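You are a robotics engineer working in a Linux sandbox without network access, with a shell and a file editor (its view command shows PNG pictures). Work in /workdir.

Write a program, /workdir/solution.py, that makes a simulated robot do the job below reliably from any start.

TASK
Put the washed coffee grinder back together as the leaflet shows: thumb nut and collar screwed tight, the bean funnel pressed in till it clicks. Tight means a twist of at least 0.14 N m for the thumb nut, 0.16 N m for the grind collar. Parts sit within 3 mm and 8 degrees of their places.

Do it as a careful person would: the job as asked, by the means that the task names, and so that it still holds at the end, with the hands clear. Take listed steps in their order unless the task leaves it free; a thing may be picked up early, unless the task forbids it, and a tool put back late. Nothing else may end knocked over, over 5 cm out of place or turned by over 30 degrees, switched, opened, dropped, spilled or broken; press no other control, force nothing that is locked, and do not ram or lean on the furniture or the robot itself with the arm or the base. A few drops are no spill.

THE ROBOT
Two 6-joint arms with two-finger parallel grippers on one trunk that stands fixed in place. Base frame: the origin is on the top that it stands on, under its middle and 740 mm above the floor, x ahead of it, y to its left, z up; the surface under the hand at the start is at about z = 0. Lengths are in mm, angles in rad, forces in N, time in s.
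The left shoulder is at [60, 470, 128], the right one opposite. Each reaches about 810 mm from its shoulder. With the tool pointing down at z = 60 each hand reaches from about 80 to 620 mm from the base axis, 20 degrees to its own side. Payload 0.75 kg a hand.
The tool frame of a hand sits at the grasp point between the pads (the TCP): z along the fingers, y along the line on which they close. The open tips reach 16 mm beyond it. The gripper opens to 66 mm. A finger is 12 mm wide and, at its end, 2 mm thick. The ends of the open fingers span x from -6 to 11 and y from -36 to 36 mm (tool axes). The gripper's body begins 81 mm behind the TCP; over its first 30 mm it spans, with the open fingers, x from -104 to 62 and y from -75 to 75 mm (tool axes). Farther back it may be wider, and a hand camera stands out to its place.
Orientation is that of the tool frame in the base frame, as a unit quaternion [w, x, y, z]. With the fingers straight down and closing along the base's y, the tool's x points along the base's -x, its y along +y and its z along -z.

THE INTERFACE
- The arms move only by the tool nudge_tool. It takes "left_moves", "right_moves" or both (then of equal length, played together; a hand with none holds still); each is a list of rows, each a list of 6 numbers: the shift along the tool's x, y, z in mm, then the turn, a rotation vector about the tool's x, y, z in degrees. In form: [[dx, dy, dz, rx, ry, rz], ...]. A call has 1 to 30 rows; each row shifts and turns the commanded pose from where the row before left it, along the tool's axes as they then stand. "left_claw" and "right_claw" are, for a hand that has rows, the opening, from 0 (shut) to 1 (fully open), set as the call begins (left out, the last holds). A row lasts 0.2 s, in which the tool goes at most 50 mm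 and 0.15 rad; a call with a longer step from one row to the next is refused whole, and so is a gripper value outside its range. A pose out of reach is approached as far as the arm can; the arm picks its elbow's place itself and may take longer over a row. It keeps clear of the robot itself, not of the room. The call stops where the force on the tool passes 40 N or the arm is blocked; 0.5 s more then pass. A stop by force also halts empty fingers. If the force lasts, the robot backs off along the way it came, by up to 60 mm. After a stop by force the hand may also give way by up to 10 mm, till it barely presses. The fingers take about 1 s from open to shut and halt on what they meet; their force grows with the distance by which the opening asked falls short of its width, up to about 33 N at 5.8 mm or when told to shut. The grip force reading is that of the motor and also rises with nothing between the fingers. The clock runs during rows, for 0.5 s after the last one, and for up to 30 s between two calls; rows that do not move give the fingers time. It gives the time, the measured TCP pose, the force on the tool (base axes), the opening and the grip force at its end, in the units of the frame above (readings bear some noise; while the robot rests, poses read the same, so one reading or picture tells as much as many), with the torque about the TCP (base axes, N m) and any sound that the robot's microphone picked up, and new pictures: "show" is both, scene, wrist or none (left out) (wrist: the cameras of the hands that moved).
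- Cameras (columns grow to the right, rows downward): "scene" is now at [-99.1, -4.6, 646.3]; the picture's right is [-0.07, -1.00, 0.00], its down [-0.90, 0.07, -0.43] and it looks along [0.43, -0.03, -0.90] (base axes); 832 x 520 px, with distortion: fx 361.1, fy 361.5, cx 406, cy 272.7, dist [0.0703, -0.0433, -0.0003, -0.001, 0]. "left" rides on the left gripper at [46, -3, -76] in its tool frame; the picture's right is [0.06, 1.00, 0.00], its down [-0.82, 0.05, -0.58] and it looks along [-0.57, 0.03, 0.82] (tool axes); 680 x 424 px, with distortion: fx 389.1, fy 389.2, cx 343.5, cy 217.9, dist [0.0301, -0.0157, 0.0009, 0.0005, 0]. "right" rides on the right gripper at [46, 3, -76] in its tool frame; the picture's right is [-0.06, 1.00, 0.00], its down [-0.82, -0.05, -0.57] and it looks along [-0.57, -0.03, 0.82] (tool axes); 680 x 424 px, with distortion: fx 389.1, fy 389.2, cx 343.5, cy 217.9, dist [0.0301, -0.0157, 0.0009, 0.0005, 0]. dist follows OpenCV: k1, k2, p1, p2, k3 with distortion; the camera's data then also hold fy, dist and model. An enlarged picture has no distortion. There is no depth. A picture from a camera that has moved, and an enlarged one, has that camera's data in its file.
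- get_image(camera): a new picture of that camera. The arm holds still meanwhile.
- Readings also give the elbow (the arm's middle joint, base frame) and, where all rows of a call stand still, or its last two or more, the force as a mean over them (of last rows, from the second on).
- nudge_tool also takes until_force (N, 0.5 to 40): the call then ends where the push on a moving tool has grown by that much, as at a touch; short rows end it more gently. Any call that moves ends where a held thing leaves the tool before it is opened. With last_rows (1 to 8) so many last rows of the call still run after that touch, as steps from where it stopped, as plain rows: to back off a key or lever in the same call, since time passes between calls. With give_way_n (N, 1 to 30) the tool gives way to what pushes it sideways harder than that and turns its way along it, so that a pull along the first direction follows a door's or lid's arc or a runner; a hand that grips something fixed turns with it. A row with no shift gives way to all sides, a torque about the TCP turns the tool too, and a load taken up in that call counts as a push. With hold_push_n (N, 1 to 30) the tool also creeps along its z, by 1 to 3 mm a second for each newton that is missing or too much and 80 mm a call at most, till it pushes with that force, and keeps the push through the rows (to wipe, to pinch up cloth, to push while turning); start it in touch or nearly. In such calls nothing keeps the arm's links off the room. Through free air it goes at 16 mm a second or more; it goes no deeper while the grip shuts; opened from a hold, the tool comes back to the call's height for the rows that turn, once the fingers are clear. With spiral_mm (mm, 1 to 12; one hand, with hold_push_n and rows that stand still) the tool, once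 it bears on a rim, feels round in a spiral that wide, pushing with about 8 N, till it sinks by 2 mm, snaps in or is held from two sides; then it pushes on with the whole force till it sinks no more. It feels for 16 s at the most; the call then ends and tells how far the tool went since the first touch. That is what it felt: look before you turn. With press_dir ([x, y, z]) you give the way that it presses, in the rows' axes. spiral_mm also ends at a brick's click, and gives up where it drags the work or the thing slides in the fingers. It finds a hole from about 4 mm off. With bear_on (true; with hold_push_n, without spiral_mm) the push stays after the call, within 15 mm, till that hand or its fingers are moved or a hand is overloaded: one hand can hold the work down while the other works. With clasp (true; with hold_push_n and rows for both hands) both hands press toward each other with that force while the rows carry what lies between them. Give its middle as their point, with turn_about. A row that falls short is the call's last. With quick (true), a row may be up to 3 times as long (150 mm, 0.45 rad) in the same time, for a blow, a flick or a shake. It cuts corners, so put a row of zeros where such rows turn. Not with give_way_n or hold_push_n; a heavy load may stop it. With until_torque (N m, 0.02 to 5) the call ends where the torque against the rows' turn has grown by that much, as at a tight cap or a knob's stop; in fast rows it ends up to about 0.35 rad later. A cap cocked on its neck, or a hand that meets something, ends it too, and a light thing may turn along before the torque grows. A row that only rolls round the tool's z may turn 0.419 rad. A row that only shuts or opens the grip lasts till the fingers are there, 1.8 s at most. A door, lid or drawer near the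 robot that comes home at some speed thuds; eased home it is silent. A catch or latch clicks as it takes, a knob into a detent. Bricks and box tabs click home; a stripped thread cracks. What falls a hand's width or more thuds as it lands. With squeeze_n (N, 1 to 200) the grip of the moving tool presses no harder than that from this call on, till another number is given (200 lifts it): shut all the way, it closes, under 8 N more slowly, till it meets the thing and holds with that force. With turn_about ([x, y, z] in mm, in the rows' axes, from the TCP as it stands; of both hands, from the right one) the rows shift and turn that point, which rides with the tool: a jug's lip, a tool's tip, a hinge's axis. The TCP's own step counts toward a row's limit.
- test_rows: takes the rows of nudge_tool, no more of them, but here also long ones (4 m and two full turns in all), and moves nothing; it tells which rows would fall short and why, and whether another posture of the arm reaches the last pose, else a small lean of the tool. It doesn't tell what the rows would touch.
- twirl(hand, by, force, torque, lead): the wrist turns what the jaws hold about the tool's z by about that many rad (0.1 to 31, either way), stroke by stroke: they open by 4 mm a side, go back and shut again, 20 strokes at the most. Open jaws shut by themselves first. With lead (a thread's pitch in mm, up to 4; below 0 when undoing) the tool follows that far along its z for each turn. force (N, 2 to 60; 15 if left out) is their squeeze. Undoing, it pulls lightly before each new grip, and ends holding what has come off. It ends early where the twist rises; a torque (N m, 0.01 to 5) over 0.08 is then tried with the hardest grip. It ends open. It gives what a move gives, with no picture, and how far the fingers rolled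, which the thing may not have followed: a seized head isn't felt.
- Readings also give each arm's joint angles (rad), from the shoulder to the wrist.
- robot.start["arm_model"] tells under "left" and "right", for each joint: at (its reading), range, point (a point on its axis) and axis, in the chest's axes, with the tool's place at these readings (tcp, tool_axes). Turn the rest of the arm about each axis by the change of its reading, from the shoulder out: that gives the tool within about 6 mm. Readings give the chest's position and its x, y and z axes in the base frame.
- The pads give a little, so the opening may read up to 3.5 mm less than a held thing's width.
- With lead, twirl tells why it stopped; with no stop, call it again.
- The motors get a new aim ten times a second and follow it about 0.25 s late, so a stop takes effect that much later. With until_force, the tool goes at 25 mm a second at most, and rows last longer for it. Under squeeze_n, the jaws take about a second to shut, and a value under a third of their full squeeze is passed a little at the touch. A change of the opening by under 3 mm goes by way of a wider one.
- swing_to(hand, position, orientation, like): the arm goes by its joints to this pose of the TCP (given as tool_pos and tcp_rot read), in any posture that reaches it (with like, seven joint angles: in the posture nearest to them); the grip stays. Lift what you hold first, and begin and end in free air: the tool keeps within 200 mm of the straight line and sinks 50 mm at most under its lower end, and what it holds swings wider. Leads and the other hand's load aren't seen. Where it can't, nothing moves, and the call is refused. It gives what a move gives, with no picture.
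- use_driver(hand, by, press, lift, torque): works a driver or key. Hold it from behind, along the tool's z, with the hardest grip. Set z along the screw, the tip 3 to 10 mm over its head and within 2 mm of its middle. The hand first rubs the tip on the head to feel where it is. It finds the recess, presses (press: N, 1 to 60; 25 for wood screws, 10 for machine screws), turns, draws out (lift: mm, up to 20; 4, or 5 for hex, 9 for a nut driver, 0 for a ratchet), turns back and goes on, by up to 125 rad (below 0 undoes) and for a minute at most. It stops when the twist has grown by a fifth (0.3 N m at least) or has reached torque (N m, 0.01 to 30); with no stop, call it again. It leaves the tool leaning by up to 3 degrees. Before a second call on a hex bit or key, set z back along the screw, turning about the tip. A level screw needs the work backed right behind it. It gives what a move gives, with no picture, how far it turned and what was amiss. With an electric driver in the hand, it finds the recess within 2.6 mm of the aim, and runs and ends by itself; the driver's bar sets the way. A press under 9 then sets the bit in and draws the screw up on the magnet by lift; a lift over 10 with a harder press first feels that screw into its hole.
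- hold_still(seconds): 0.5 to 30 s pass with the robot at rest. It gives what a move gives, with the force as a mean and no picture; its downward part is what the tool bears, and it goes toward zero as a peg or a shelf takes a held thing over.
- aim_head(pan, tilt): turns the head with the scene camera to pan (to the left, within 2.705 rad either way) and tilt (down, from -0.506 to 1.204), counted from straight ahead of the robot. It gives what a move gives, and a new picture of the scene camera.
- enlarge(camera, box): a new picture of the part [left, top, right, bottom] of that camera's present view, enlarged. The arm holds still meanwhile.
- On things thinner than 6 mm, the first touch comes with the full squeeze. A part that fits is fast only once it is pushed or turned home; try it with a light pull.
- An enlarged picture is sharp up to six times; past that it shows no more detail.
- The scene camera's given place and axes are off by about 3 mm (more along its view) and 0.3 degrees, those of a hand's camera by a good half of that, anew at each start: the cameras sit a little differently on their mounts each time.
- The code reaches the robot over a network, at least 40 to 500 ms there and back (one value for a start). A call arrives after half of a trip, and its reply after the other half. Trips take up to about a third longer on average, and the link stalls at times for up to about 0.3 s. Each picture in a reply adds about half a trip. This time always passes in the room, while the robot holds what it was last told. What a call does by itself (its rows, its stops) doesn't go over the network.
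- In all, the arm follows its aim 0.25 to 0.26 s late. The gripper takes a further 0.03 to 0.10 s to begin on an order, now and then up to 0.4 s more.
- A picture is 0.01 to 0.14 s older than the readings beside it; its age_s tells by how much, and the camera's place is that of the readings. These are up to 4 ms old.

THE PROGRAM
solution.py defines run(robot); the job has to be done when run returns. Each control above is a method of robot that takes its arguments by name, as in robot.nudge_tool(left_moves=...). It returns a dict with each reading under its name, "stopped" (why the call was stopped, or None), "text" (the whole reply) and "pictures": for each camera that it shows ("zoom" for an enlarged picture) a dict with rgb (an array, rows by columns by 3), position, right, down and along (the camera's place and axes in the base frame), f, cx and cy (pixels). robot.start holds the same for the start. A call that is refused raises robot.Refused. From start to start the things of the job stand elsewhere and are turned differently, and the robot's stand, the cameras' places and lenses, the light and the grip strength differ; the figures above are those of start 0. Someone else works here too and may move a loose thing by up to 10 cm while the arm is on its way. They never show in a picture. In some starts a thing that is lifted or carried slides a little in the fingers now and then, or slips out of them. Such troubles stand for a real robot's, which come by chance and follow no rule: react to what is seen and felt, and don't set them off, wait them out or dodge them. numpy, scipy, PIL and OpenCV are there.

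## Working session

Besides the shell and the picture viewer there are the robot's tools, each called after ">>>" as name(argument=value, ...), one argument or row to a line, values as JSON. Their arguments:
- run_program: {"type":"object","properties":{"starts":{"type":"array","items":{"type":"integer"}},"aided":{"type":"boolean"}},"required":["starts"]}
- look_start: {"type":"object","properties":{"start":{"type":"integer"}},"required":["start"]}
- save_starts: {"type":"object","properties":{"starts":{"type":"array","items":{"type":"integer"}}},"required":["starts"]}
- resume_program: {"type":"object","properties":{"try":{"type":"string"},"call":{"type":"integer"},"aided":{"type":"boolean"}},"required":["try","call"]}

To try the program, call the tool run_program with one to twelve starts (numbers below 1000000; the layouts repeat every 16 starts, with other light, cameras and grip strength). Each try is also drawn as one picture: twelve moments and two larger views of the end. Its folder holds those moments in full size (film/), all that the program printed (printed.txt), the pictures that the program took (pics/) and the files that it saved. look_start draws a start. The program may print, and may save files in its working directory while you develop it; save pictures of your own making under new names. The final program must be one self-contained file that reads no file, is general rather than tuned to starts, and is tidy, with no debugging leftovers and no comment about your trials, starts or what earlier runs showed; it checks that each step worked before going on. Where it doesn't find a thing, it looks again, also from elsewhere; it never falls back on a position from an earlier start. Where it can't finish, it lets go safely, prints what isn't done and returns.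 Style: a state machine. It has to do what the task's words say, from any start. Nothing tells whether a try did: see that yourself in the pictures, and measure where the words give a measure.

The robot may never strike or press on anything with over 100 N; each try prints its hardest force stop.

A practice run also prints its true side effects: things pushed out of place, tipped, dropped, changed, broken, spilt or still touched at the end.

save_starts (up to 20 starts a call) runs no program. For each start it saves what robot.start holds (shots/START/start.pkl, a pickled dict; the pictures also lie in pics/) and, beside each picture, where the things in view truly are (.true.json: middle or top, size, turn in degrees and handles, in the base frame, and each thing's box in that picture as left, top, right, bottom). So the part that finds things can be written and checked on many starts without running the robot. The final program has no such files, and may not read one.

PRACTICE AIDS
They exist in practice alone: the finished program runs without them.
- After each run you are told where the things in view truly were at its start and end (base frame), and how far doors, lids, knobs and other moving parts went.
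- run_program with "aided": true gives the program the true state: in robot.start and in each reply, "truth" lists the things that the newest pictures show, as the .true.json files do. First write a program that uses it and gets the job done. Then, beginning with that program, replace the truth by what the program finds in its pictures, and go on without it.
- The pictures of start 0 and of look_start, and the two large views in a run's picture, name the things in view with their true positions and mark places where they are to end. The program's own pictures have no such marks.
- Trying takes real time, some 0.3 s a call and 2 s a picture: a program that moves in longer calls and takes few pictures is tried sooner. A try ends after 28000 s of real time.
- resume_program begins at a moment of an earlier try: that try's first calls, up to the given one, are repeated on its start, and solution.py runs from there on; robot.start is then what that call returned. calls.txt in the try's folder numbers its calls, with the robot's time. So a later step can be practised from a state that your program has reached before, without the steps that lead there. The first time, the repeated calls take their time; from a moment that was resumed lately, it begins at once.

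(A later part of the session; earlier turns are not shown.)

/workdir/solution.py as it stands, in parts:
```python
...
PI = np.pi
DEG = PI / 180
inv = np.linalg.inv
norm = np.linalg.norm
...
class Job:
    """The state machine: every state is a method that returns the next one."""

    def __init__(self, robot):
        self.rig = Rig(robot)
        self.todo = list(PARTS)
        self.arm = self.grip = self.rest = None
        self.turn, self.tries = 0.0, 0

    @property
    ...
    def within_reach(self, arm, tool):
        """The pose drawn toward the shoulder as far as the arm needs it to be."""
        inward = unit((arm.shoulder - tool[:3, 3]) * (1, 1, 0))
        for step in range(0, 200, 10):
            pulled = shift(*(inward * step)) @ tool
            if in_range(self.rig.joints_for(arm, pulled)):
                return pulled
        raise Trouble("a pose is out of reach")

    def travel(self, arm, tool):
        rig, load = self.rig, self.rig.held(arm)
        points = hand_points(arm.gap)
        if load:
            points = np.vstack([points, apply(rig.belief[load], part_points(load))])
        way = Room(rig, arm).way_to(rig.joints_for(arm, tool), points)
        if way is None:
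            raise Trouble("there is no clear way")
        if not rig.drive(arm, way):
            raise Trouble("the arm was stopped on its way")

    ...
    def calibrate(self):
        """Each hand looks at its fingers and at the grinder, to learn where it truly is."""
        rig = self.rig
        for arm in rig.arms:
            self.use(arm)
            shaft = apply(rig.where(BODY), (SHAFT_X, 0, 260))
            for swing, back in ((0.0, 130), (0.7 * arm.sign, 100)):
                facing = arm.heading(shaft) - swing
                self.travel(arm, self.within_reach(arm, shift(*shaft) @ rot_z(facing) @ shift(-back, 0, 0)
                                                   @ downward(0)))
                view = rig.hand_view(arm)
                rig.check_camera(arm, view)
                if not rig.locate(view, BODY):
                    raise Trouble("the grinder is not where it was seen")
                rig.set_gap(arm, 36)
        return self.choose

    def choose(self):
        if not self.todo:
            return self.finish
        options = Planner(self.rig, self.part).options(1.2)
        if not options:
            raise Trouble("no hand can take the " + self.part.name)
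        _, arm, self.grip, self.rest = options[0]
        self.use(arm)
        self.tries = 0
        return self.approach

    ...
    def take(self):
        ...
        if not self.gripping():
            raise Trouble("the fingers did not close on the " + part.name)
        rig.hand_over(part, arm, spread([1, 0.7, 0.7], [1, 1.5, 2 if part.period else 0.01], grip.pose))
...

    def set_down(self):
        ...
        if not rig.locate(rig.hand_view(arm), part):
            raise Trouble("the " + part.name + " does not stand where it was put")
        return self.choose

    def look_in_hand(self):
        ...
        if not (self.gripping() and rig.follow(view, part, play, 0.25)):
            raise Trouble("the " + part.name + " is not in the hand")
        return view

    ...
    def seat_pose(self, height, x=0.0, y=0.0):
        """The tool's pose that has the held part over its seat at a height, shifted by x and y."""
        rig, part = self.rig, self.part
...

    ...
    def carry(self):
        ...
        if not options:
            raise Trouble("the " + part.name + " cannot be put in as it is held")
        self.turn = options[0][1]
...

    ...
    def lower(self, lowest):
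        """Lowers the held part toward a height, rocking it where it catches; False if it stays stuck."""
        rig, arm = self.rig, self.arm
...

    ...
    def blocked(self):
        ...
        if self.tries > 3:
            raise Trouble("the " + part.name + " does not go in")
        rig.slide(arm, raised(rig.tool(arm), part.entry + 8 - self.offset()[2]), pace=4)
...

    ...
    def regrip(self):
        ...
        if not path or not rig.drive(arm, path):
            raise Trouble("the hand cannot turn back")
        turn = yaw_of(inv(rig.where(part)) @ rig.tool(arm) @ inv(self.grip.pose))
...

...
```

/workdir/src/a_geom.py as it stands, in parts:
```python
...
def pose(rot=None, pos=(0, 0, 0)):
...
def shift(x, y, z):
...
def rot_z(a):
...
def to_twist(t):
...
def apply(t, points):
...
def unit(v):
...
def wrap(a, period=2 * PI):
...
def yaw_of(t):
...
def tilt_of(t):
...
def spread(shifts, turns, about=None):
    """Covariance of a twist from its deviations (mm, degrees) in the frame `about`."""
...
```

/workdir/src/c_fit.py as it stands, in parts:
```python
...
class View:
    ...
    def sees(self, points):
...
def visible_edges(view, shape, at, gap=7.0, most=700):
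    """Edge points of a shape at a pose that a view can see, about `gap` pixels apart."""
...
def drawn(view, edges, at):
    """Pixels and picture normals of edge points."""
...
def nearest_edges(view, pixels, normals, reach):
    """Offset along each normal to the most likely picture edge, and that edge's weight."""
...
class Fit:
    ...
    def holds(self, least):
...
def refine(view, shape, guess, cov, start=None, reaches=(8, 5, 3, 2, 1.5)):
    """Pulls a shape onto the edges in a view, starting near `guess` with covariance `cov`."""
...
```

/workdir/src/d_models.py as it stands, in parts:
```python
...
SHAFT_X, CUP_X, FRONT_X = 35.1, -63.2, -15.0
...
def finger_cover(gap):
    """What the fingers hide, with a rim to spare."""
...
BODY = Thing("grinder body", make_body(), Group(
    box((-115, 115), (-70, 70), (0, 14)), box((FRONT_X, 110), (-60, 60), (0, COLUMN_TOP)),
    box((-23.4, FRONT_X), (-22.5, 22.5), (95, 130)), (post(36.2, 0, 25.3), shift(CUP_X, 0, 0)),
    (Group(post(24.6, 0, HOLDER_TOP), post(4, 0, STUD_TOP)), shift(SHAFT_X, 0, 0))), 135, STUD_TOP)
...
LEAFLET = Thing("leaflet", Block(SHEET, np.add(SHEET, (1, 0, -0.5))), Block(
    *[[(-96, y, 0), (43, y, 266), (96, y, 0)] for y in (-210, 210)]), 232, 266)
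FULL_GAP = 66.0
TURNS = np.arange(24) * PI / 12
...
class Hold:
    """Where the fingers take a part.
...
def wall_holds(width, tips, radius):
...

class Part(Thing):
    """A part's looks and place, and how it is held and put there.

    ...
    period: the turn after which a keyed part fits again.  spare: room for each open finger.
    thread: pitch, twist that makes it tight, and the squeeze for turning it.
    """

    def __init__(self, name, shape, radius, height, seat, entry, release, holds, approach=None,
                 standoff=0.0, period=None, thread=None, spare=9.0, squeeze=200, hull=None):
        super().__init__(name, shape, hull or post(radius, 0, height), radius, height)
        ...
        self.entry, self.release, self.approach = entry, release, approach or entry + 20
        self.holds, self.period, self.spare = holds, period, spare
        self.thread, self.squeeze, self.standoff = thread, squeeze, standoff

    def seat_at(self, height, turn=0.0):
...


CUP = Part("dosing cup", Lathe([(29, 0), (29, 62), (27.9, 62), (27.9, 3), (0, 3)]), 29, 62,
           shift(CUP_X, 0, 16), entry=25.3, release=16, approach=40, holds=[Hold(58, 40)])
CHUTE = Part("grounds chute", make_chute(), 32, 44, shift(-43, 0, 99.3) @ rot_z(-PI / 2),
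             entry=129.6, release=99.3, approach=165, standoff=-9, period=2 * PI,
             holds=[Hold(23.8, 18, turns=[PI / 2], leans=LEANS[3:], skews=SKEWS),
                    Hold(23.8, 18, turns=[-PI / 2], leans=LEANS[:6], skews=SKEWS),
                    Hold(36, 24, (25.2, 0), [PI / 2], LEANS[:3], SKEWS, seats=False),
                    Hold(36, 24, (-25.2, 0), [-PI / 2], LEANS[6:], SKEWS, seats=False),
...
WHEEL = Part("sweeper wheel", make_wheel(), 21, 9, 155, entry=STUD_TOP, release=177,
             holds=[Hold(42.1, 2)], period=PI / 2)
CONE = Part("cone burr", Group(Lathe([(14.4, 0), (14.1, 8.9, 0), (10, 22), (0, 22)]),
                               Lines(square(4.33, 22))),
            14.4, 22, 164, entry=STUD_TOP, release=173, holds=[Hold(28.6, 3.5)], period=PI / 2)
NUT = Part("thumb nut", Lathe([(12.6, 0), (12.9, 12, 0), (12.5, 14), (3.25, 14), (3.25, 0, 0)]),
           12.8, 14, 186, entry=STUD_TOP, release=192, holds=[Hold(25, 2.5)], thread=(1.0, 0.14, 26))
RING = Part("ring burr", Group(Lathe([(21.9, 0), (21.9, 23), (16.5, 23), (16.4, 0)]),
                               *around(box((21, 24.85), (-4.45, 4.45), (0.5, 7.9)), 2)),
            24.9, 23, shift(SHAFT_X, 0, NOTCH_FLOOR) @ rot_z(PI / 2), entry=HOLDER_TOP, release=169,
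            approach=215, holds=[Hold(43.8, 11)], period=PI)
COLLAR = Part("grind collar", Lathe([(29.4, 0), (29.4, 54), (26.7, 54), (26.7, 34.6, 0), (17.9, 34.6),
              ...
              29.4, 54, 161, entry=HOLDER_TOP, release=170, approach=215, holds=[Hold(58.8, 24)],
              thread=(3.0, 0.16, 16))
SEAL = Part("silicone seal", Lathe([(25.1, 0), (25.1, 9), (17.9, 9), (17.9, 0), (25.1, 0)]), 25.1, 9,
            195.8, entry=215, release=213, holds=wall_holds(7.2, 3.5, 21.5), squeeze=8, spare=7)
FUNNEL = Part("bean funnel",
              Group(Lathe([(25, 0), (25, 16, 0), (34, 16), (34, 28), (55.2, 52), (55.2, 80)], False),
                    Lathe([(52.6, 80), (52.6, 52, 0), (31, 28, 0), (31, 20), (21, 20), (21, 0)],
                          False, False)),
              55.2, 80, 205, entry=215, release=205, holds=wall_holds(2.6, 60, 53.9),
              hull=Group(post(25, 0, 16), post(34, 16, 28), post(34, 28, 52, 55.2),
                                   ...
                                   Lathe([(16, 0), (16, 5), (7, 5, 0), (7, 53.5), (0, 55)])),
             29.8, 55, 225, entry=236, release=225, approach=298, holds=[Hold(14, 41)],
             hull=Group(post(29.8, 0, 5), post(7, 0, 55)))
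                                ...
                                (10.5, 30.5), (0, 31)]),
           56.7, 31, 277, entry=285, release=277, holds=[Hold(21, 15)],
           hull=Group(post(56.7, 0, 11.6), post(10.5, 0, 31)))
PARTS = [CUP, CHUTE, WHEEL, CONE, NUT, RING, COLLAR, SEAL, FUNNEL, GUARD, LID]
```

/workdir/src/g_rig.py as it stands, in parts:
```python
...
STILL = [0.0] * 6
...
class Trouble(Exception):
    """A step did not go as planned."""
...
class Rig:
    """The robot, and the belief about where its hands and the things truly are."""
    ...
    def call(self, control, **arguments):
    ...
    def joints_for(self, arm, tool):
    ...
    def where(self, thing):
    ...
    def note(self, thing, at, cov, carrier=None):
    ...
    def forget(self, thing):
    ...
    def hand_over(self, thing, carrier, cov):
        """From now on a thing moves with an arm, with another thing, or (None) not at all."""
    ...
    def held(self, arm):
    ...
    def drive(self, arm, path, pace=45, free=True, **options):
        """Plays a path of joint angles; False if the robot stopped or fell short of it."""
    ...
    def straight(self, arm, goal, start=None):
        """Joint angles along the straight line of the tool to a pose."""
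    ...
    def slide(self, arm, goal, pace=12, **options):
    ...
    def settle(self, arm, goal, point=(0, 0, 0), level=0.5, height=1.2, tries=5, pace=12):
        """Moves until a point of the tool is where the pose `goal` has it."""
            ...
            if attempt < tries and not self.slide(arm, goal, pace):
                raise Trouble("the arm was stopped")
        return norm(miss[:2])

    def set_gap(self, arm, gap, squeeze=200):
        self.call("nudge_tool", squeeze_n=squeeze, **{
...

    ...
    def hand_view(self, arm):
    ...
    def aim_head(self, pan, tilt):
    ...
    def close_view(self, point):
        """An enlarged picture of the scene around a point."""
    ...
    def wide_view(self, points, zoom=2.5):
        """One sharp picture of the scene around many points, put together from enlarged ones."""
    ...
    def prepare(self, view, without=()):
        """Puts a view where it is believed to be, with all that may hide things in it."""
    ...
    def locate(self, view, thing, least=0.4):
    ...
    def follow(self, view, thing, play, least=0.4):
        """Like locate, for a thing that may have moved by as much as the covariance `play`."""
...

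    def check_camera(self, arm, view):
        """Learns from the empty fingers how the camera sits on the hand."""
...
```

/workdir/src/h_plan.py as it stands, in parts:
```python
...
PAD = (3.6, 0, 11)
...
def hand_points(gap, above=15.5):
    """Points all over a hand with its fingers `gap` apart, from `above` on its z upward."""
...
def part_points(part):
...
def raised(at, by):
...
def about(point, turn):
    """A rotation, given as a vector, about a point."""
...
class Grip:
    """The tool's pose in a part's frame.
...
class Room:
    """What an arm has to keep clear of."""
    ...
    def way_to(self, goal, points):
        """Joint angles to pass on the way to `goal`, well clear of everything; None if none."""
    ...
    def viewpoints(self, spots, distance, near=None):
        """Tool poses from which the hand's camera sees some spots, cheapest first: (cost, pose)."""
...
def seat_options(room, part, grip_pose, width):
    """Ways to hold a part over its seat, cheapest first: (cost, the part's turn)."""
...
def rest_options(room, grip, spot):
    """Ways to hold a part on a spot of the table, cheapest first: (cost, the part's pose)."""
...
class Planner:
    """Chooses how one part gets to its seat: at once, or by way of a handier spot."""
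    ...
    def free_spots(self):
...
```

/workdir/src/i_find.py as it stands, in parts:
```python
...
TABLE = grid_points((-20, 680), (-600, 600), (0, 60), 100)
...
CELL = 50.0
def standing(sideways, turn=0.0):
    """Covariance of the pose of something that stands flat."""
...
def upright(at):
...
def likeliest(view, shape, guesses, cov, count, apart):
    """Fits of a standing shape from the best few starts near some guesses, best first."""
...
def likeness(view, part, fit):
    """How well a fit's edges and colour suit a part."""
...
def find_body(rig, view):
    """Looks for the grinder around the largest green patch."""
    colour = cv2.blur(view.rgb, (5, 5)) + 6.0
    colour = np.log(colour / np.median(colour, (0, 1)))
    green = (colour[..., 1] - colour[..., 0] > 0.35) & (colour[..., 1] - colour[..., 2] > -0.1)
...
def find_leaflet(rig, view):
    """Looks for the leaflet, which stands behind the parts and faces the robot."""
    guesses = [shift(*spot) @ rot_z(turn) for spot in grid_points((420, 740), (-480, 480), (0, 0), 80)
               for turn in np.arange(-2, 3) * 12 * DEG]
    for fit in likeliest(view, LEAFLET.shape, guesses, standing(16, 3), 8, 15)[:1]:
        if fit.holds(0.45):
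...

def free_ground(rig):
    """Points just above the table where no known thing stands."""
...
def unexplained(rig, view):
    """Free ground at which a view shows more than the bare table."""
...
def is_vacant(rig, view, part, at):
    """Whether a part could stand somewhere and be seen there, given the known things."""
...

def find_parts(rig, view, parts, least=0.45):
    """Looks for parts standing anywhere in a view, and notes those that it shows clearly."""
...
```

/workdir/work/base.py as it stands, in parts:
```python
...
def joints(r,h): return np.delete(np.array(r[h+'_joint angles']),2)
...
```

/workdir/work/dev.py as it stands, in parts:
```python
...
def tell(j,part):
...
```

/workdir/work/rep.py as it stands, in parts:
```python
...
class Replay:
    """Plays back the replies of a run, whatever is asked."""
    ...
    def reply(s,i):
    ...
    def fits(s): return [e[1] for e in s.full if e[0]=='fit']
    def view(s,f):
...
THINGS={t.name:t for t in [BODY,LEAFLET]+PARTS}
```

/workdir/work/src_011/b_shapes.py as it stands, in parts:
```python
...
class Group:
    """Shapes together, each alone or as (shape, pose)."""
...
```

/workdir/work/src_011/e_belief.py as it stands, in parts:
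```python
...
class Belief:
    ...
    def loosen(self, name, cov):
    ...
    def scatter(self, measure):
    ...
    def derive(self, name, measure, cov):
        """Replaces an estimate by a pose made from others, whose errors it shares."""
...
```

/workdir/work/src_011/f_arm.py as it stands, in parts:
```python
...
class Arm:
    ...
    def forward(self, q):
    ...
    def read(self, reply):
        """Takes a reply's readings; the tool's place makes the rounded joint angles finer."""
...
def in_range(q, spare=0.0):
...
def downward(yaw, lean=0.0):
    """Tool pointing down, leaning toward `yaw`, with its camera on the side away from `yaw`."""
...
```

```bash
cd /workdir; cat > work/t15.py <<'EOF'
from rep import *
def turn_scores(v,th,at):
    turns=np.arange(0,th.period,3*DEG)
    sc=[]
    for t in turns:
        e=visible_edges(v,th.shape,at@rot_z(t),gap=3,most=2000)
        radial=unit(e[:,:3]*(1,1,0));tang=np.c_[-radial[:,1],radial[:,0],0*radial[:,0]]
        e=e[np.abs((tang*e[:,3:]).sum(1))<0.999]
        px,nm=drawn(v,e,at@rot_z(t));off,st=nearest_edges(v,px,nm,2)
        sc.append(np.mean(st*np.exp(-(off/1.5)**2)))
    return turns,np.array(sc)
for run in sys.argv[1:]:
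    R=Replay(run);F=R.fits()
    for f in F:
        name=f['name']
        if name not in(WHEEL.name,CONE.name,RING.name) or f['wide'] or f['support']<.3: continue
        th=THINGS[name];v=R.view(f);tool,gap=f['tools'][v.name];t=f['truth'][name]
        v.blockers=[Group((finger_cover(gap),tool))]+[Group((THINGS[n].shape,P)) for n,P in f['things'].items() if n!=name]
        at=refine(v,th.shape,f['pose']@rot_z(.5),spread(1,[.1,.1,.1])).pose@rot_z(-.5)
        turns,sc=turn_scores(v,th,at);b=sc.argmax();far=np.abs(wrap(turns-turns[b],th.period))>12*DEG
        print(run,f['n'],name,'held' if name in f['held'] else '','dist %.0f'%norm(f['cam'][:3,3]-at[:3,3]),'err %.0f'%(wrap(yaw_of(at)+turns[b]-t['yaw']*DEG,th.period)/DEG),'%.2f vs %.2f'%(sc[b],sc[far].max()))
EOF
python work/t15.py 009_start2 009_start5 009_start9 010_start2 010_start5 010_start9 011_start2 011_start4 011_start5 011_start7 011_start9
```

```text
011_start2 113 ring burr  dist 203 err 0 0.78 vs 0.50
011_start2 115 ring burr  dist 131 err 0 0.69 vs 0.54
011_start2 120 ring burr held dist 108 err 0 0.81 vs 0.72
011_start2 122 ring burr held dist 108 err 0 0.83 vs 0.73
011_start2 125 ring burr held dist 107 err 0 0.81 vs 0.76
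011_start2 138 ring burr  dist 136 err 24 0.90 vs 0.90
011_start5 21 sweeper wheel  dist 193 err -0 0.98 vs 0.82
011_start5 30 sweeper wheel  dist 198 err -0 0.95 vs 0.80
011_start5 32 sweeper wheel  dist 116 err -0 0.96 vs 0.84
011_start5 37 sweeper wheel held dist 100 err 0 0.91 vs 0.77
011_start5 39 sweeper wheel held dist 100 err 0 0.90 vs 0.77
011_start5 41 sweeper wheel held dist 100 err 0 0.91 vs 0.77
011_start5 52 sweeper wheel  dist 140 err -0 0.83 vs 0.76
011_start5 55 cone burr  dist 198 err -0 0.77 vs 0.54
011_start5 57 cone burr  dist 127 err 0 0.79 vs 0.57
011_start5 65 cone burr held dist 102 err -3 0.67 vs 0.49
011_start5 67 cone burr held dist 102 err -3 0.61 vs 0.43
011_start5 70 cone burr held dist 102 err -0 0.52 vs 0.33
011_start5 81 cone burr  dist 142 err 2 0.81 vs 0.73
011_start5 247 ring burr  dist 200 err -0 0.94 vs 0.94
011_start5 249 ring burr  dist 129 err 0 0.58 vs 0.48
011_start5 257 ring burr held dist 108 err 0 0.68 vs 0.61
011_start5 259 ring burr held dist 108 err -0 0.75 vs 0.66
011_start5 275 ring burr  dist 134 err 43 0.76 vs 0.76Traceback (most recent call last):
  File "/workdir/work/t15.py", line 20, in <module>
    turns,sc=turn_scores(v,th,at);b=sc.argmax();far=np.abs(wrap(turns-turns[b],th.period))>12*DEG
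             ~~~~~~~~~~~^^^^^^^^^
  File "/workdir/work/t15.py", line 9, in turn_scores
    px,nm=drawn(v,e,at@rot_z(t));off,st=nearest_edges(v,px,nm,2)
                                        ~~~~~~~~~~~~~^^^^^^^^^^^
  File "src", line 387, in nearest_edges
cv2.error: OpenCV(4.12.0) /io/opencv/modules/imgproc/src/imgwarp.cpp:1703: error: (-215:Assertion failed) !_map1.empty() in function 'remap'
```

```bash
cd /workdir; cat >> src/c_fit.py <<'EOF'
def likeliest_turn(view, shape, at, period):
    """The turn about its axis at which the edges that tell a round shape's turn are seen best."""
    def score(turn):
        edges = visible_edges(view, shape, at @ rot_z(turn), gap=3, most=2000)
        circling = np.cross(unit(edges[:, :3] * (1, 1, 0)), edges[:, 3:])[:, 2]
        edges = edges[np.abs(circling) < 0.999]
        if not len(edges):
            return 0.0
        offset, strength = nearest_edges(view, *drawn(view, edges, at @ rot_z(turn)), 2)
        return np.sum(strength * np.exp(-(offset / 1.5) ** 2) - 0.4)

    turns = np.arange(0, period, 3 * DEG)
    scores = np.array([score(turn) for turn in turns])
    best = turns[scores.argmax()]
    return wrap(best, period), scores.max() - scores[np.abs(wrap(turns - best, period)) > 12 * DEG].max()


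EOF
python - <<'EOF'
s=open('/workdir/work/t15.py').read()
i=s.index("        turns,sc=turn_scores")
s=s[:i]+'''        tu,mg=likeliest_turn(v,th.shape,at,th.period)
        print(run[-6:],f['n'],name[:4],'held' if name in f['held'] else '','d%.0f'%norm(f['cam'][:3,3]-at[:3,3]),'err %.0f'%(wrap(yaw_of(at)+tu-t['yaw']*DEG,th.period)/DEG),'m %.1f'%mg,end=' | ')
'''
open('/workdir/work/t15.py','w').write(s)
EOF
python work/t15.py 010_start2 010_start5 010_start9 011_start2 011_start4 011_start5 011_start7 011_start9 011_start11
```

```text
start2 113 ring  d203 err 0 m 4.6 | start2 115 ring  d131 err 0 m 13.2 | start2 120 ring held d108 err 0 m 17.8 | start2 122 ring held d108 err 0 m 19.9 | start2 125 ring held d107 err 0 m 18.5 | start2 138 ring  d136 err 54 m 1.1 | start5 21 swee  d193 err -0 m 17.2 | start5 30 swee  d198 err -0 m 14.9 | start5 32 swee  d116 err -0 m 29.5 | start5 37 swee held d100 err 0 m 39.9 | start5 39 swee held d100 err 0 m 37.1 | start5 41 swee held d100 err 0 m 38.0 | start5 52 swee  d140 err -0 m 9.3 | start5 55 cone  d198 err -0 m 8.8 | start5 57 cone  d127 err 0 m 20.7 | start5 65 cone held d102 err -3 m 16.1 | start5 67 cone held d102 err -3 m 16.0 | start5 70 cone held d102 err -0 m 17.1 | start5 81 cone  d142 err 2 m 6.1 | start5 247 ring  d200 err -15 m 0.9 | start5 249 ring  d129 err 0 m 11.5 | start5 257 ring held d108 err 0 m 16.1 | start5 259 ring held d108 err -0 m 10.5 | start5 275 ring  d134 err -68 m 0.2 | start7 27 ring  d190 err -0 m 0.0 | start7 34 ring  d188 err -0 m 0.0 | start9 21 ring  d201 err 0 m 0.2 | start9 23 ring  d130 err 0 m 15.3 | start9 28 ring held d109 err -0 m 17.9 | start9 30 ring held d109 err 0 m 11.0 | start9 33 ring held d109 err -0 m 4.2 | start9 39 ring  d136 err -66 m 3.1 | tart11 21 ring  d191 err 0 m 0.0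 | tart11 28 ring  d191 err 0 m 0.0 | tart11 30 ring  d129 err 1 m 5.6 | tart11 36 ring held d110 err 0 m 32.3 | tart11 38 ring held d109 err 1 m 25.2 | tart11 41 ring held d109 err 0 m 12.2 | tart11 54 ring  d134 err -57 m 5.0 | 
```

```bash
cd /workdir; python - <<'EOF'
s=open('/workdir/src/d_models.py').read()
s=s.replace('''    thread: pitch, twist that makes it tight, and the squeeze for turning it.
''','''    tint: its shade, redness and yellowness against the table.
''')
s=s.replace('''def __init__(self, name, shape, radius, height, seat, entry, release, holds, approach=None,
                 standoff=0.0, period=None, thread=None, spare=9.0, squeeze=200, hull=None):''','''def __init__(self, name, shape, radius, height, seat, entry, release, holds, tint, approach=None,
                 standoff=0.0, period=None, thread=None, spare=9.0, squeeze=200, hull=None):''')
s=s.replace("self.holds, self.period, self.spare = holds, period, spare","self.holds, self.period, self.spare, self.tint = holds, period, spare, tint")
s=s.replace('''class Part(Thing):''','''class Thread:
    """pitch: mm a turn.  tight: the twist asked for, in N m.  squeeze, tips: the hold for turning."""

    def __init__(self, pitch, tight, squeeze, tips):
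        self.pitch, self.tight, self.squeeze, self.tips = pitch, tight, squeeze, tips


class Part(Thing):''')
for a,b in [("approach=40, holds=[Hold(58, 40)])","approach=40, holds=[Hold(58, 40)],\n           tint=(-0.65, 0, 0))"),
 ("standoff=-9, period=2 * PI,","standoff=-9, period=2 * PI, tint=(-1.45, 0, 0),"),
 ("holds=[Hold(42.1, 2)], period=PI / 2)","holds=[Hold(42.1, 2)], period=PI / 2, tint=(-0.3, 0, 0))"),
 ("holds=[Hold(28.6, 3.5)], period=PI / 2)","holds=[Hold(28.6, 3.5)], period=PI / 2,\n            tint=(-0.45, 0, 0))"),
 ("holds=[Hold(25, 2.5)], thread=(1.0, 0.14, 26))","holds=[Hold(25, 2.5)],\n           thread=Thread(1.0, 0.14, 28, 2.5), tint=(-0.85, 0.25, 0.95))"),
 ("holds=[Hold(43.8, 11)], period=PI)","holds=[Hold(43.8, 11)], period=PI, tint=(-0.8, 0.6, 0))"),
 ("thread=(3.0, 0.16, 16))","thread=Thread(3.0, 0.16, 17, 32), tint=(-1.7, 0, 0))"),
 ("squeeze=8, spare=7)","squeeze=8, spare=7,\n            tint=(-0.7, 0.6, 0.9))"),
 ("holds=wall_holds(2.6, 60, 53.9),","holds=wall_holds(2.6, 60, 53.9), tint=(-0.7, 0, 0),"),
 ("holds=[Hold(14, 41)],","holds=[Hold(14, 41)], tint=(-1.6, 0, 0),"),
 ("holds=[Hold(21, 15)],","holds=[Hold(21, 15)], tint=(-1.7, 0, 0),")]:
    assert a in s,a
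    s=s.replace(a,b)
open('/workdir/src/d_models.py','w').write(s)

s=open('/workdir/src/g_rig.py').read()
s=s.replace('''    def set_gap(self''','''    def roll(self, arm, angle, pace=0.4, **options):
        """Turns only the last joint, to an angle; False if the robot stopped before it."""
        by, kept = arm.sign * (angle - arm.aim[5]), arm.aim[:5]
        count = int(abs(by) / pace) + 1
        rows = [[0, 0, 0, 0, 0, by / count / DEG]] * count + [STILL] * 2
        stopped = self.call("nudge_tool", **{arm.side + "_moves": rows}, **options)["stopped"]
        if stopped:
            arm.aim = arm.joints
            self.call("nudge_tool", **{arm.side + "_moves": arm.rows([np.r_[kept, arm.joints[5]]], 12)})
        else:
            arm.aim = np.r_[kept, angle]
        arm.slid = np.r_[arm.slid[:5], arm.joints[5] + arm.sag[5]]
        return not stopped

    def twist(self, arm):
        """The twist with which the hand turns something clockwise."""
        return -arm.forward(arm.joints)[:3, 2] @ self.reply[arm.side + "_moment"]

    def set_gap(self''')
s=s.replace('''    def check_camera(''','''    def is_gone(self, view, thing):
        """Whether a view should show a thing well, and does not."""
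        self.prepare(view, [thing])
        fit = self.fit(view, thing.shape, lambda: self.where(thing))
        return fit.count >= 40 and not fit.holds(0.35)

    def read_turn(self, view, part):
        """Learns how a round part with a key is turned; False if the view does not tell."""
        self.prepare(view, [part])
        turn, margin = likeliest_turn(view, part.shape, self.where(part), part.period)
        if margin > 3 and abs(turn) > 4 * DEG:
            self.belief.derive(part, lambda: self.belief[part] @ rot_z(turn), spread(0.3, [0, 0, 3]))
            self.locate(view, part, 0.25)
        return margin > 3

    def check_camera(''')
open('/workdir/src/g_rig.py','w').write(s)

s=open('/workdir/src/i_find.py').read()
i=s.index('def find_parts')
s=s[:i]+'''def find_parts(rig, view, parts):
    """Looks for parts standing anywhere in a view, and notes those that it shows clearly."""
    for batch in ([part for part in parts if part is not CHUTE], [part for part in parts if part is CHUTE]):
        if batch:
            for merit, part, at in sorted(candidates(rig, view, batch), key=lambda found: -found[0]):
                if merit > 0.45 and part not in rig.carrier and is_vacant(rig, view, part, at):
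                    rig.note(part, at, standing(8, 4 if part.period else 0))
                    if not rig.locate(view, part):
                        rig.forget(part)


def places_to_search(rig, view):
    """Ground where a missing part may be, as (x, y, z, weight): unexplained in a view, or hidden."""
    odd = unexplained(rig, view)
    rig.prepare(view, [LEAFLET])
    ground = free_ground(rig)
    hidden = ground[~view.sees(ground)]
    places = np.vstack([np.c_[odd, np.full(len(odd), 3.0)], np.c_[hidden, np.ones(len(hidden))]])
    places[:, 3] *= np.exp(-norm(places[:, :3] - rig.where(BODY)[:3, 3], axis=1) / 200)
    return places


'''
s=s.replace('''def find_parts(''','''def candidates(rig, view, parts):
    """Poses at which parts might stand on the unexplained ground: (merit, part, pose)."""
    cells, counts = np.unique(np.round(unexplained(rig, view)[:, :2] / CELL), axis=0, return_counts=True)
    view.blockers = []
    for part in parts:
        turns, cov = (TURNS, standing(11, 6)) if part is CHUTE else ([0], standing(11))
        guesses = [shift(*cell * CELL, 0) @ rot_z(turn) for cell in cells[counts > 1] for turn in turns]
        for fit in likeliest(view, part.shape, guesses, cov, 6, 12):
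            yield likeness(view, part, fit), part, upright(fit.pose)


def find_parts(''')
open('/workdir/src/i_find.py','w').write(s)
EOF
cat > src/j_job.py <<'EOF'
# ---------------------------------------------------------------- the job

HEAD_POSES = [(0, 0.97), (0.3, 0.85), (-0.3, 0.85)]
MOST_TROUBLES = 6
MOST_LOOKS = 12
ROLL_LIMIT = 2.85
TWIST_MARGIN = 0.08


class Job:
    """The state machine: every state is a method that returns the next one."""

    def __init__(self, robot):
        self.rig = Rig(robot)
        self.todo = list(PARTS)
        self.arm = self.rig.arms[0]
        self.uncalibrated = list(self.rig.arms)
        self.grip = self.rest = self.places = None
        self.surveyed = False
        self.troubles = self.attempts = self.looks = 0
        self.turn = self.screwed = 0.0

    @property
    def part(self):
        return self.todo[0]

    def run(self):
        state = self.choose
        while state:
            try:
                state = state()
            except (Trouble, self.rig.robot.Refused) as trouble:
                print("Trouble:", trouble)
                self.troubles += 1
                state = self.recover if self.troubles < MOST_TROUBLES + 3 else None
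        if self.todo:
            print("Not done:", ", ".join(part.name for part in self.todo))
        else:
            print("The grinder is put together.")

    # Ways through the room.

    def within_reach(self, arm, tool):
        """The pose, leaning about the fingertips as far as the arm needs it to."""
        heading = arm.heading(tool[:3, 3])
        for lean in np.arange(0, 45) * DEG:
            leaning = about(apply(tool, (0, 0, 11)), lean * np.array([np.sin(heading), -np.cos(heading), 0])) @ tool
            if in_range(self.rig.joints_for(arm, leaning)):
                return leaning
        raise Trouble("a pose is out of reach")

    def travel(self, arm, tool):
        rig, load = self.rig, self.rig.held(arm)
        points = hand_points(round(arm.gap))
        if load:
            points = np.vstack([points, apply(rig.belief[load], part_points(load))])
        way = Room(rig, arm).way_to(rig.joints_for(arm, tool), points)
        if way is None:
            raise Trouble("there is no clear way")
        if not rig.drive(arm, way):
            raise Trouble("the arm was stopped on its way")

    def rise(self, by, pace=12):
        if not self.rig.slide(self.arm, self.within_reach(self.arm, raised(self.rig.tool(self.arm), by)), pace):
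            raise Trouble("the arm was stopped as it rose")

    def park(self, arm):
        tool = shift(*arm.shoulder[:2], 0) @ shift(200, -50 * arm.sign, 300) @ downward(-0.2 * arm.sign)
        if norm(self.rig.tool(arm)[:3, 3] - tool[:3, 3]) > 40:
            self.travel(arm, tool)

    def use(self, arm):
        for other in self.rig.arms:
            if other is not arm:
                self.park(other)
        self.arm = arm

    # Finding out where things are.

    def survey(self):
        """Looks over the whole table with the head's camera."""
        rig = self.rig
        for arm in rig.arms:
            self.park(arm)
        rig.aim_head(*HEAD_POSES[0 if BODY in rig.carrier else self.troubles % len(HEAD_POSES)])
        view = rig.wide_view(TABLE)
        if not (BODY in rig.carrier and rig.locate(view, BODY) or find_body(rig, view)):
            raise Trouble("the grinder is not in sight")
        if not find_leaflet(rig, rig.overview):
            find_leaflet(rig, view)
        for part in self.todo:
            if part in rig.carrier and rig.is_gone(view, part):
                rig.forget(part)
        if self.part not in rig.carrier and not self.uncalibrated:
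            find_on_seat(rig, view, self.part)
        find_parts(rig, view, self.missing())
        self.places, self.looks, self.surveyed = places_to_search(rig, view), 0, True
        return self.calibrate

    def missing(self):
        return [part for part in self.todo if part not in self.rig.carrier]

    def calibrate(self):
        """Each hand looks at its fingers and at the grinder, to learn where it truly is."""
        if not self.uncalibrated:
            return self.seek
        rig, arm = self.rig, self.uncalibrated[0]
        self.use(arm)
        shaft = apply(rig.where(BODY), (SHAFT_X, 0, 260))
        for swing, back, gap in ((0.0, 130, FULL_GAP), (0.7 * arm.sign, 100, 36)):
            if abs(arm.gap - gap) > 3:
                rig.set_gap(arm, gap)
            tool = shift(*shaft) @ rot_z(arm.heading(shaft) - swing) @ shift(-back, 0, 0) @ downward(0)
            beyond = max(0, norm((tool[:3, 3] - arm.shoulder)[:2]) - 490)
            tool = shift(*beyond * unit((arm.shoulder - tool[:3, 3]) * (1, 1, 0))) @ tool
            self.travel(arm, self.within_reach(arm, tool))
            view = rig.hand_view(arm)
            rig.check_camera(arm, view)
            if not rig.locate(view, BODY):
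                raise Trouble("the grinder is not where it was seen")
        self.uncalibrated.pop(0)
        return self.calibrate

    def seek(self):
        """Looks with a hand's camera for the parts that the head's camera did not show."""
        rig, places = self.rig, self.places
        if not self.missing() or not len(places) or self.looks == MOST_LOOKS:
            if self.part in self.missing():
                raise Trouble("the " + self.part.name + " is not to be found")
            return self.choose
        seeds = places[::max(1, len(places) // 300)]
        gaps = norm(places[:, :2] - seeds[:, None, :2], axis=2)
        gaps = gaps[((gaps < 50) @ places[:, 3]).argmax()]
        spots, self.places = places[gaps < 80, :3], places[gaps > 40]
        self.looks += 1
        for _, arm, tool in cheapest((cost, arm, tool) for arm in rig.arms
                                     for cost, tool in Room(rig, arm).viewpoints(spots[::3], 250)[:1])[:1]:
            self.use(arm)
            view = self.look_from(tool, FULL_GAP)
            rig.locate(view, BODY)
            find_parts(rig, view, self.missing())
            rig.prepare(view)
            near = norm(self.places[:, :3] - view.pose[:3, 3], axis=1) < 380
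            self.places = self.places[~(near & view.sees(self.places[:, :3]))]
        return self.seek

    def look_from(self, tool, gap):
        rig, arm = self.rig, self.arm
        if abs(arm.gap - gap) > 1:
            rig.set_gap(arm, gap)
        self.travel(arm, tool)
        view = rig.hand_view(arm)
        rig.check_camera(arm, view)
        return view

    # Picking a part up.

    def choose(self):
        if not self.todo or self.troubles >= MOST_TROUBLES:
            return self.finish
        if not self.surveyed or self.part in self.missing():
            return self.survey
        if self.rig.carrier[self.part] is BODY:
            return self.inspect
        self.plan()
        return self.approach

    def plan(self):
        options = Planner(self.rig, self.part).options(1.2)
        if not options:
            raise Trouble("no hand can take the " + self.part.name)
        _, arm, self.grip, self.rest = options[0]
        self.use(arm)

    def grasp_pose(self, rise=0.0):
        return raised(self.rig.where(self.part) @ self.grip.pose, rise)

    def viewpoint(self, near):
        """A pose from which the hand sees the part; another one after each trouble."""
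        spots = apply(self.rig.where(self.part), part_points(self.part))
        options = Room(self.rig, self.arm).viewpoints(spots, 165 + self.part.radius, near)
        if not options:
            raise Trouble("the hand cannot get a view of the " + self.part.name)
        return options[min(2 * self.troubles, len(options) - 1)][1]

    def has_moved(self, view):
        """Finds the part in a hand's view; True if it is not as it was when the grip was chosen."""
        rig, part = self.rig, self.part
        before = rig.where(part)
        if not rig.follow(view, part, standing(6, 6 if part is CHUTE else 0)):
            rig.forget(part)
            find_parts(rig, view, [part])
            if part not in rig.carrier:
                raise Trouble("the " + part.name + " is not where it was seen")
        if part.period and part is not CHUTE:
            rig.read_turn(view, part)
        change = to_twist(inv(before) @ rig.where(part))
        return norm(change[:3]) > 10 or abs(change[5]) > 5 * DEG

    def approach(self):
        """Looks at the part and its neighbours from close by."""
        rig, arm, part = self.rig, self.arm, self.part
        view = self.look_from(self.viewpoint(self.grasp_pose()), self.grip.opening)
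        moved = self.has_moved(view)
        for other in self.todo[1:]:
            if other in rig.carrier and norm((rig.where(other) - rig.where(part))[:3, 3]) < 200:
                if rig.is_gone(view, other):
                    rig.forget(other)
                    find_parts(rig, view, [other])
                    moved = True
                    if other not in rig.carrier:
                        raise Trouble("the " + other.name + " is not where it was seen")
        if moved:
            self.plan()
        return self.hover if self.arm is arm else self.approach

    def hover(self):
        """Brings the open fingers over the part, and looks once more."""
        if self.has_moved(self.look_from(self.grasp_pose(self.grip.rise), self.grip.opening)):
            self.attempts += 1
            if self.attempts > 4:
                raise Trouble("the " + self.part.name + " is seen differently each time")
            return self.choose
        return self.take

    def gripping(self):
        return -4.5 < self.arm.gap - self.grip.hold.width < 2.5

    def take(self):
        rig, arm, part, grip = self.rig, self.arm, self.part, self.grip
        rig.settle(arm, self.grasp_pose(grip.rise - 3), PAD, level=1.2, height=3)
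        rig.settle(arm, self.grasp_pose(), PAD, level=1.2, height=0.9)
        rig.set_gap(arm, 0, part.squeeze)
        if not self.gripping():
            raise Trouble("the fingers did not close on the " + part.name)
        rig.hand_over(part, arm, spread([1, 0.7, 0.7], [1, 1.5, 2 if part.period else 0.01], grip.pose))
        squared = about(PAD, 0.7 * grip.skew) @ rig.belief[part]
        centred = inv(about(PAD, 0.3 * grip.skew)) @ inv(grip.square)
        rig.belief.values[part] = shift(0, centred[1, 3] - squared[1, 3], 0) @ squared
        self.rise(30, pace=15)
        self.sight_part()
        self.attempts = 0
        return self.carry if self.rest is None else self.set_down

    def look_in_hand(self):
        """A view of the held part, and whether it shows how the part lies between the fingers."""
        rig, arm, part = self.rig, self.arm, self.part
        view = rig.hand_view(arm)
        if not self.gripping():
            raise Trouble("the " + part.name + " is not in the hand")
        pads = inv(rig.belief[part]) @ shift(*PAD)
        rig.belief.loosen(part, spread([0.3, 0.1, 0.3], [0.2, 0.5, 0.2], pads))
        play = spread([3, 0.5, 3], [1.5, 8, 1.5], pads) + spread(0, [0, 0, 3 if part.period else 0])
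        return view, rig.follow(view, part, play, 0.25)

    def sight_part(self):
        view, seen = self.look_in_hand()
        if not seen:
            raise Trouble("the " + self.part.name + " does not lie right in the hand")
        if self.part.period and self.part is not CHUTE:
            self.rig.read_turn(view, self.part)
        return view

    def set_down(self):
        """Stands the held part on the table."""
        rig, arm, part = self.rig, self.arm, self.part
        self.travel(arm, self.within_reach(arm, raised(self.rest @ inv(rig.belief[part]), 30)))
        self.look_in_hand()
        rig.settle(arm, raised(self.rest @ inv(rig.belief[part]), 5), level=3, height=2)
        rig.slide(arm, raised(self.rest @ inv(rig.belief[part]), -1.5), pace=4, free=False)
        rig.set_gap(arm, self.grip.opening)
        rig.note(part, upright(rig.where(part)), standing(2, 3 if part.period else 0))
        self.rise(self.grip.rise + 15)
        if not rig.locate(rig.hand_view(arm), part):
            raise Trouble("the " + part.name + " does not stand where it was put")
        return self.choose

    # Putting it in.

    def seat_pose(self, height, x=0.0, y=0.0):
        """The tool's pose that has the held part over its seat at a height, shifted by x and y."""
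        rig, part = self.rig, self.part
        return rig.where(BODY) @ shift(x, y, 0) @ part.seat_at(height, self.turn) @ inv(rig.belief[part])

    def on_grinder(self):
        return inv(self.rig.where(BODY)) @ self.rig.where(self.part)

    def height(self):
        return self.on_grinder()[2, 3]

    def aside(self):
        return norm((self.on_grinder() - self.part.seat)[:2, 3])

    def carry(self):
        rig, arm, part = self.rig, self.arm, self.part
        options = seat_options(Room(rig, arm, [part]), part, inv(rig.belief[part]), self.grip.hold.width)
        if not options:
            raise Trouble("the " + part.name + " cannot be put in as it is held")
        self.turn = options[0][1]
        self.travel(arm, self.seat_pose(part.approach, part.standoff))
        return self.align

    def sight_grinder(self, view):
        """Finds the grinder in a view, also by the parts put in last if it shows too little of itself."""
        seen = False
        for thing in [BODY] + PARTS[:PARTS.index(self.part)][:-3:-1]:
            if not seen or self.doubt() > 0.5:
                seen |= self.rig.locate(view, thing, 0.3)
        return seen

    def doubt(self):
        """How far off sideways the part may be from where it is believed to be over the grinder."""
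        return np.sqrt(np.linalg.eigvalsh(self.rig.belief.scatter(self.on_grinder)[:2, :2]).max())

    def sight(self):
        rig = self.rig
        seen = self.sight_grinder(self.sight_part())
        if not seen or self.doubt() > 0.6:
            view = rig.close_view(rig.where(self.part)[:3, 3])
            seen |= self.sight_grinder(view)
            rig.locate(view, self.part)
        if not seen:
            raise Trouble("the grinder is not where it was seen")

    def align(self):
        rig, arm, part = self.rig, self.arm, self.part
        self.sight()
        rig.settle(arm, self.seat_pose(part.entry + 9, part.standoff), rig.belief[part][:3, 3],
                   level=2, height=3, tries=2, pace=8)
        self.sight()
        rig.settle(arm, self.seat_pose(part.entry + 5), rig.belief[part][:3, 3], level=0.6, height=2.5, tries=8)
        return self.insert

    def lower(self, lowest):
        """Lowers the held part toward a height, rocking it where it catches; False if it stays stuck."""
        rig, arm = self.rig, self.arm
        height, stalls = self.height(), 0
        while height > lowest + (2.5 if stalls else 1):
            if stalls > 3:
                return False
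            goal = max(lowest - 1 - stalls, height - 7)
            if stalls:
                ring = [(0.7 + 0.8 * stalls) * np.array([np.cos(a), np.sin(a)]) for a in np.arange(12) * PI / 3]
                path = [rig.joints_for(arm, self.seat_pose(goal, *aside)) for aside in ring + [(0, 0)]]
            else:
                path = rig.straight(arm, self.seat_pose(goal))
            if not rig.drive(arm, path, pace=4, free=False):
                raise Trouble("the arm was stopped")
            before, height = height, self.height()
            stalls = 0 if before - height > 2.5 else stalls + 1
        return True

    def is_in(self):
        """Whether the part has entered its guide, so that it must not be pulled out again."""
        return self.aside() < 5 and self.height() < self.part.release + 3.5

    def insert(self):
        rig, part = self.rig, self.part
        rig.heard = ""
        lowered = self.lower(part.release)
        if part is FUNNEL:
            return self.click_in
        return self.let_go if lowered or self.is_in() else self.blocked

    def click_in(self):
        """Presses the funnel, a little harder each time, till its catch is heard."""
        rig, arm = self.rig, self.arm
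        for depth in (0, 3, 7, 12, 18):
            if depth:
                rig.slide(arm, self.seat_pose(self.height() - depth), pace=3, free=False)
            if "snap" in rig.heard or "click" in rig.heard:
                return self.let_go
        rig.slide(arm, rig.tool(arm), pace=4, free=False)
        return self.blocked

    def blocked(self):
        self.attempts += 1
        if self.attempts > 3:
            raise Trouble("the " + self.part.name + " does not go in")
        self.rise(max(3, self.part.entry + 8 - self.height()), pace=4)
        self.rig.belief.loosen(self.part, spread(1.5, [3, 3, 3 if self.part.period else 0]))
        return self.align

    def let_go(self):
        rig, arm, part = self.rig, self.arm, self.part
        rig.slide(arm, rig.tool(arm), pace=4, free=False)
        rig.set_gap(arm, self.grip.hold.width + 7)
        height = part.release if part.thread else part.seat[2, 3]
        rig.note(part, part.seat_at(height, self.turn), spread([0.4, 0.4, 1], [1, 1, 2 if part.period else 0]), BODY)
        self.rise(self.grip.rise + 5, pace=8)
        self.attempts = 0
        return self.reach_thread if part.thread else self.check

    # Screwing it tight.

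    def rolling_pose(self, rise=0.0):
        """The tool's pose on the screwed part's axis, as upright as reach allows, wound back for a stroke."""
        rig, arm, part = self.rig, self.arm, self.part
        tips = apply(rig.where(BODY), (SHAFT_X, 0, self.height() + part.thread.tips + rise))
        tool = self.within_reach(arm, shift(*tips) @ downward(arm.heading(tips)) @ shift(0, 0, -15.5))
        return rig.tool(arm, np.r_[rig.joints_for(arm, tool)[:5], -arm.sign * ROLL_LIMIT])

    def reach_thread(self):
        """Brings the nearer hand over the part that sits on its thread."""
        rig, part = self.rig, self.part
        self.use(min(rig.arms, key=lambda arm: norm(arm.shoulder - rig.where(part)[:3, 3])))
        self.grip = Grip(part, part.holds[0], 0, 0, (0, 0))
        view = self.look_from(self.rolling_pose(self.grip.rise), self.grip.opening)
        if not (rig.locate(view, BODY, 0.3) and rig.follow(view, part, spread([0.5, 0.5, 3], [2, 2, 0]), 0.3)):
            raise Trouble("the " + part.name + " is not on its thread")
        rig.settle(self.arm, self.rolling_pose(self.grip.rise - 3), (0, 0, 11), level=1, height=3)
        self.screwed = 0.0
        return self.regrip

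    def regrip(self):
        rig, arm, part = self.rig, self.arm, self.part
        rig.settle(arm, self.rolling_pose(), (0, 0, 11), level=1, height=1.5, tries=4)
        rig.set_gap(arm, 0, part.thread.squeeze)
        if not self.gripping():
            raise Trouble("the fingers did not close on the " + part.name)
        rig.slide(arm, raised(rig.tool(arm), -1 - part.thread.pitch), pace=4, free=False)
        return self.screw

    def screw(self):
        """Turns the part down its thread for what is left of a stroke, then winds the hand back."""
        rig, arm, part = self.rig, self.arm, self.part
        thread, before = part.thread, arm.joints[5]
        ran_free = rig.roll(arm, arm.sign * (ROLL_LIMIT - 0.25), until_torque=thread.tight)
        turns = abs(arm.joints[5] - before) / (2 * PI)
        self.screwed += turns
        rig.belief.values[part] = part.seat_at(max(part.seat[2, 3], self.height() - turns * thread.pitch))
        if self.screwed > (part.release - part.seat[2, 3]) / thread.pitch + 3:
            raise Trouble("the " + part.name + " does not get tight")
        return self.wind_back if ran_free else self.tighten

    def wind_back(self):
        rig, arm = self.rig, self.arm
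        rig.set_gap(arm, self.grip.hold.width + 12)
        if not rig.roll(arm, -arm.sign * ROLL_LIMIT):
            raise Trouble("the hand cannot turn back")
        return self.regrip

    def tighten(self):
        """Turns on slowly, and feels whether the part withstands well over the twist asked for."""
        rig, arm, part = self.rig, self.arm, self.part
        rig.roll(arm, arm.joints[5] + arm.sign * 0.22, pace=0.03)
        if rig.twist(arm) < part.thread.tight + TWIST_MARGIN:
            self.screwed += 0.1
            return self.screw if arm.sign * arm.joints[5] < ROLL_LIMIT - 0.6 else self.wind_back
        rig.set_gap(arm, self.grip.hold.width + 12)
        rig.note(part, part.seat, spread([0.3, 0.3, 1], [0.7, 0.7, 0]), BODY)
        self.rise(self.grip.rise + 5, pace=8)
        self.tightened = part
        return self.check

    # Checking, and putting right.

    def inspect(self):
        """Takes a hand to look at the part that is on the grinder."""
        rig = self.rig
        self.use(min(rig.arms, key=lambda arm: norm(arm.shoulder - rig.where(self.part)[:3, 3])))
        self.look_from(self.viewpoint(None), FULL_GAP)
        return self.check

    def check(self):
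        """Looks whether the part has come to sit in its place."""
        rig, part = self.rig, self.part
        play = spread([2.5, 2.5, 7], [5, 5, 4 if part.period else 0])
        view = rig.hand_view(self.arm)
        self.sight_grinder(view)
        if not rig.follow(view, part, play, 0.3):
            rig.forget(part)
            raise Trouble("the " + part.name + " is not to be seen in its place")
        if part.thread and self.tightened is not part:
            return self.reach_thread
        if self.aside() > 2.5 or abs(self.height() - part.seat[2, 3]) > 2.7 or tilt_of(self.on_grinder()) > 6 * DEG:
            return self.reseat
        print("The", part.name, "is in place.")
        self.todo.pop(0)
        self.troubles = self.attempts = 0
        return self.choose

    def reseat(self):
        raise Trouble("the " + self.part.name + " does not sit right")

    def recover(self):
        """Frees the hand after a trouble, so that the table can be looked over anew."""
        rig, arm = self.rig, self.arm
        self.surveyed, self.attempts = False, 0
        part = rig.held(arm)
        if part and self.gripping():
            return self.let_go if self.is_in() else self.put_back
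        if part:
            rig.forget(part)
        if self.grip and rig.tool(arm)[2, 3] < 330:
            rig.set_gap(arm, max(arm.gap, self.grip.hold.width + 7))
            self.rise(self.grip.rise + 15, pace=8)
        return self.choose

    def put_back(self):
        """Chooses a free spot for the held part."""
        rig, arm, part = self.rig, self.arm, self.part
        if self.aside() < 30:
            self.rise(max(3, part.approach - self.height()), pace=4)
        planner = Planner(rig, part)
        options = cheapest(option for spot in planner.free_spots()
                           for option in rest_options(planner.rooms[arm], self.grip, spot))
        if not options:
            raise Trouble("there is no room to put the " + part.name + " down")
        self.rest = options[0][1]
        return self.set_down

    def finish(self):
        for arm in self.rig.arms:
            self.park(arm)


def run(robot):
    Job(robot).run()
EOF
python - <<'EOF'
s=open('/workdir/src/j_job.py').read()
s=s.replace("self.grip = self.rest = self.places = None","self.grip = self.rest = self.places = self.tightened = None")
open('/workdir/src/j_job.py','w').write(s)
s=open('/workdir/src/i_find.py').read()
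s=s.replace('''    """Looks for the grinder around the largest green patch."""
''','''    """Looks for the grinder around the largest green patch."""
    rig.prepare(view, list(rig.carrier))
''')
s=s.replace('''    """Looks for the leaflet, which stands behind the parts and faces the robot."""
''','''    """Looks for the leaflet, which stands behind the parts and faces the robot."""
    rig.prepare(view, [LEAFLET])
    view.blockers = view.blockers[1:]
''')
s=s.replace('''def free_ground(''','''def find_on_seat(rig, view, part):
    """Looks whether a part has fallen into its place, or onto the guide above it."""
    rig.note(part, part.seat_at((part.seat[2, 3] + part.entry) / 2), spread([2, 2, 8], [4, 4, 0]), BODY)
    if not (rig.locate(view, part, 0.5) and rig.where(part)[2, 3] > part.seat[2, 3] - 4):
        rig.forget(part)


def free_ground(''')
open('/workdir/src/i_find.py','w').write(s)
EOF
grep -n "M \[" runs/011_start2/trace.txt | tail -12
```

```text
grep: runs/011_start2/trace.txt: No such file or directory
```

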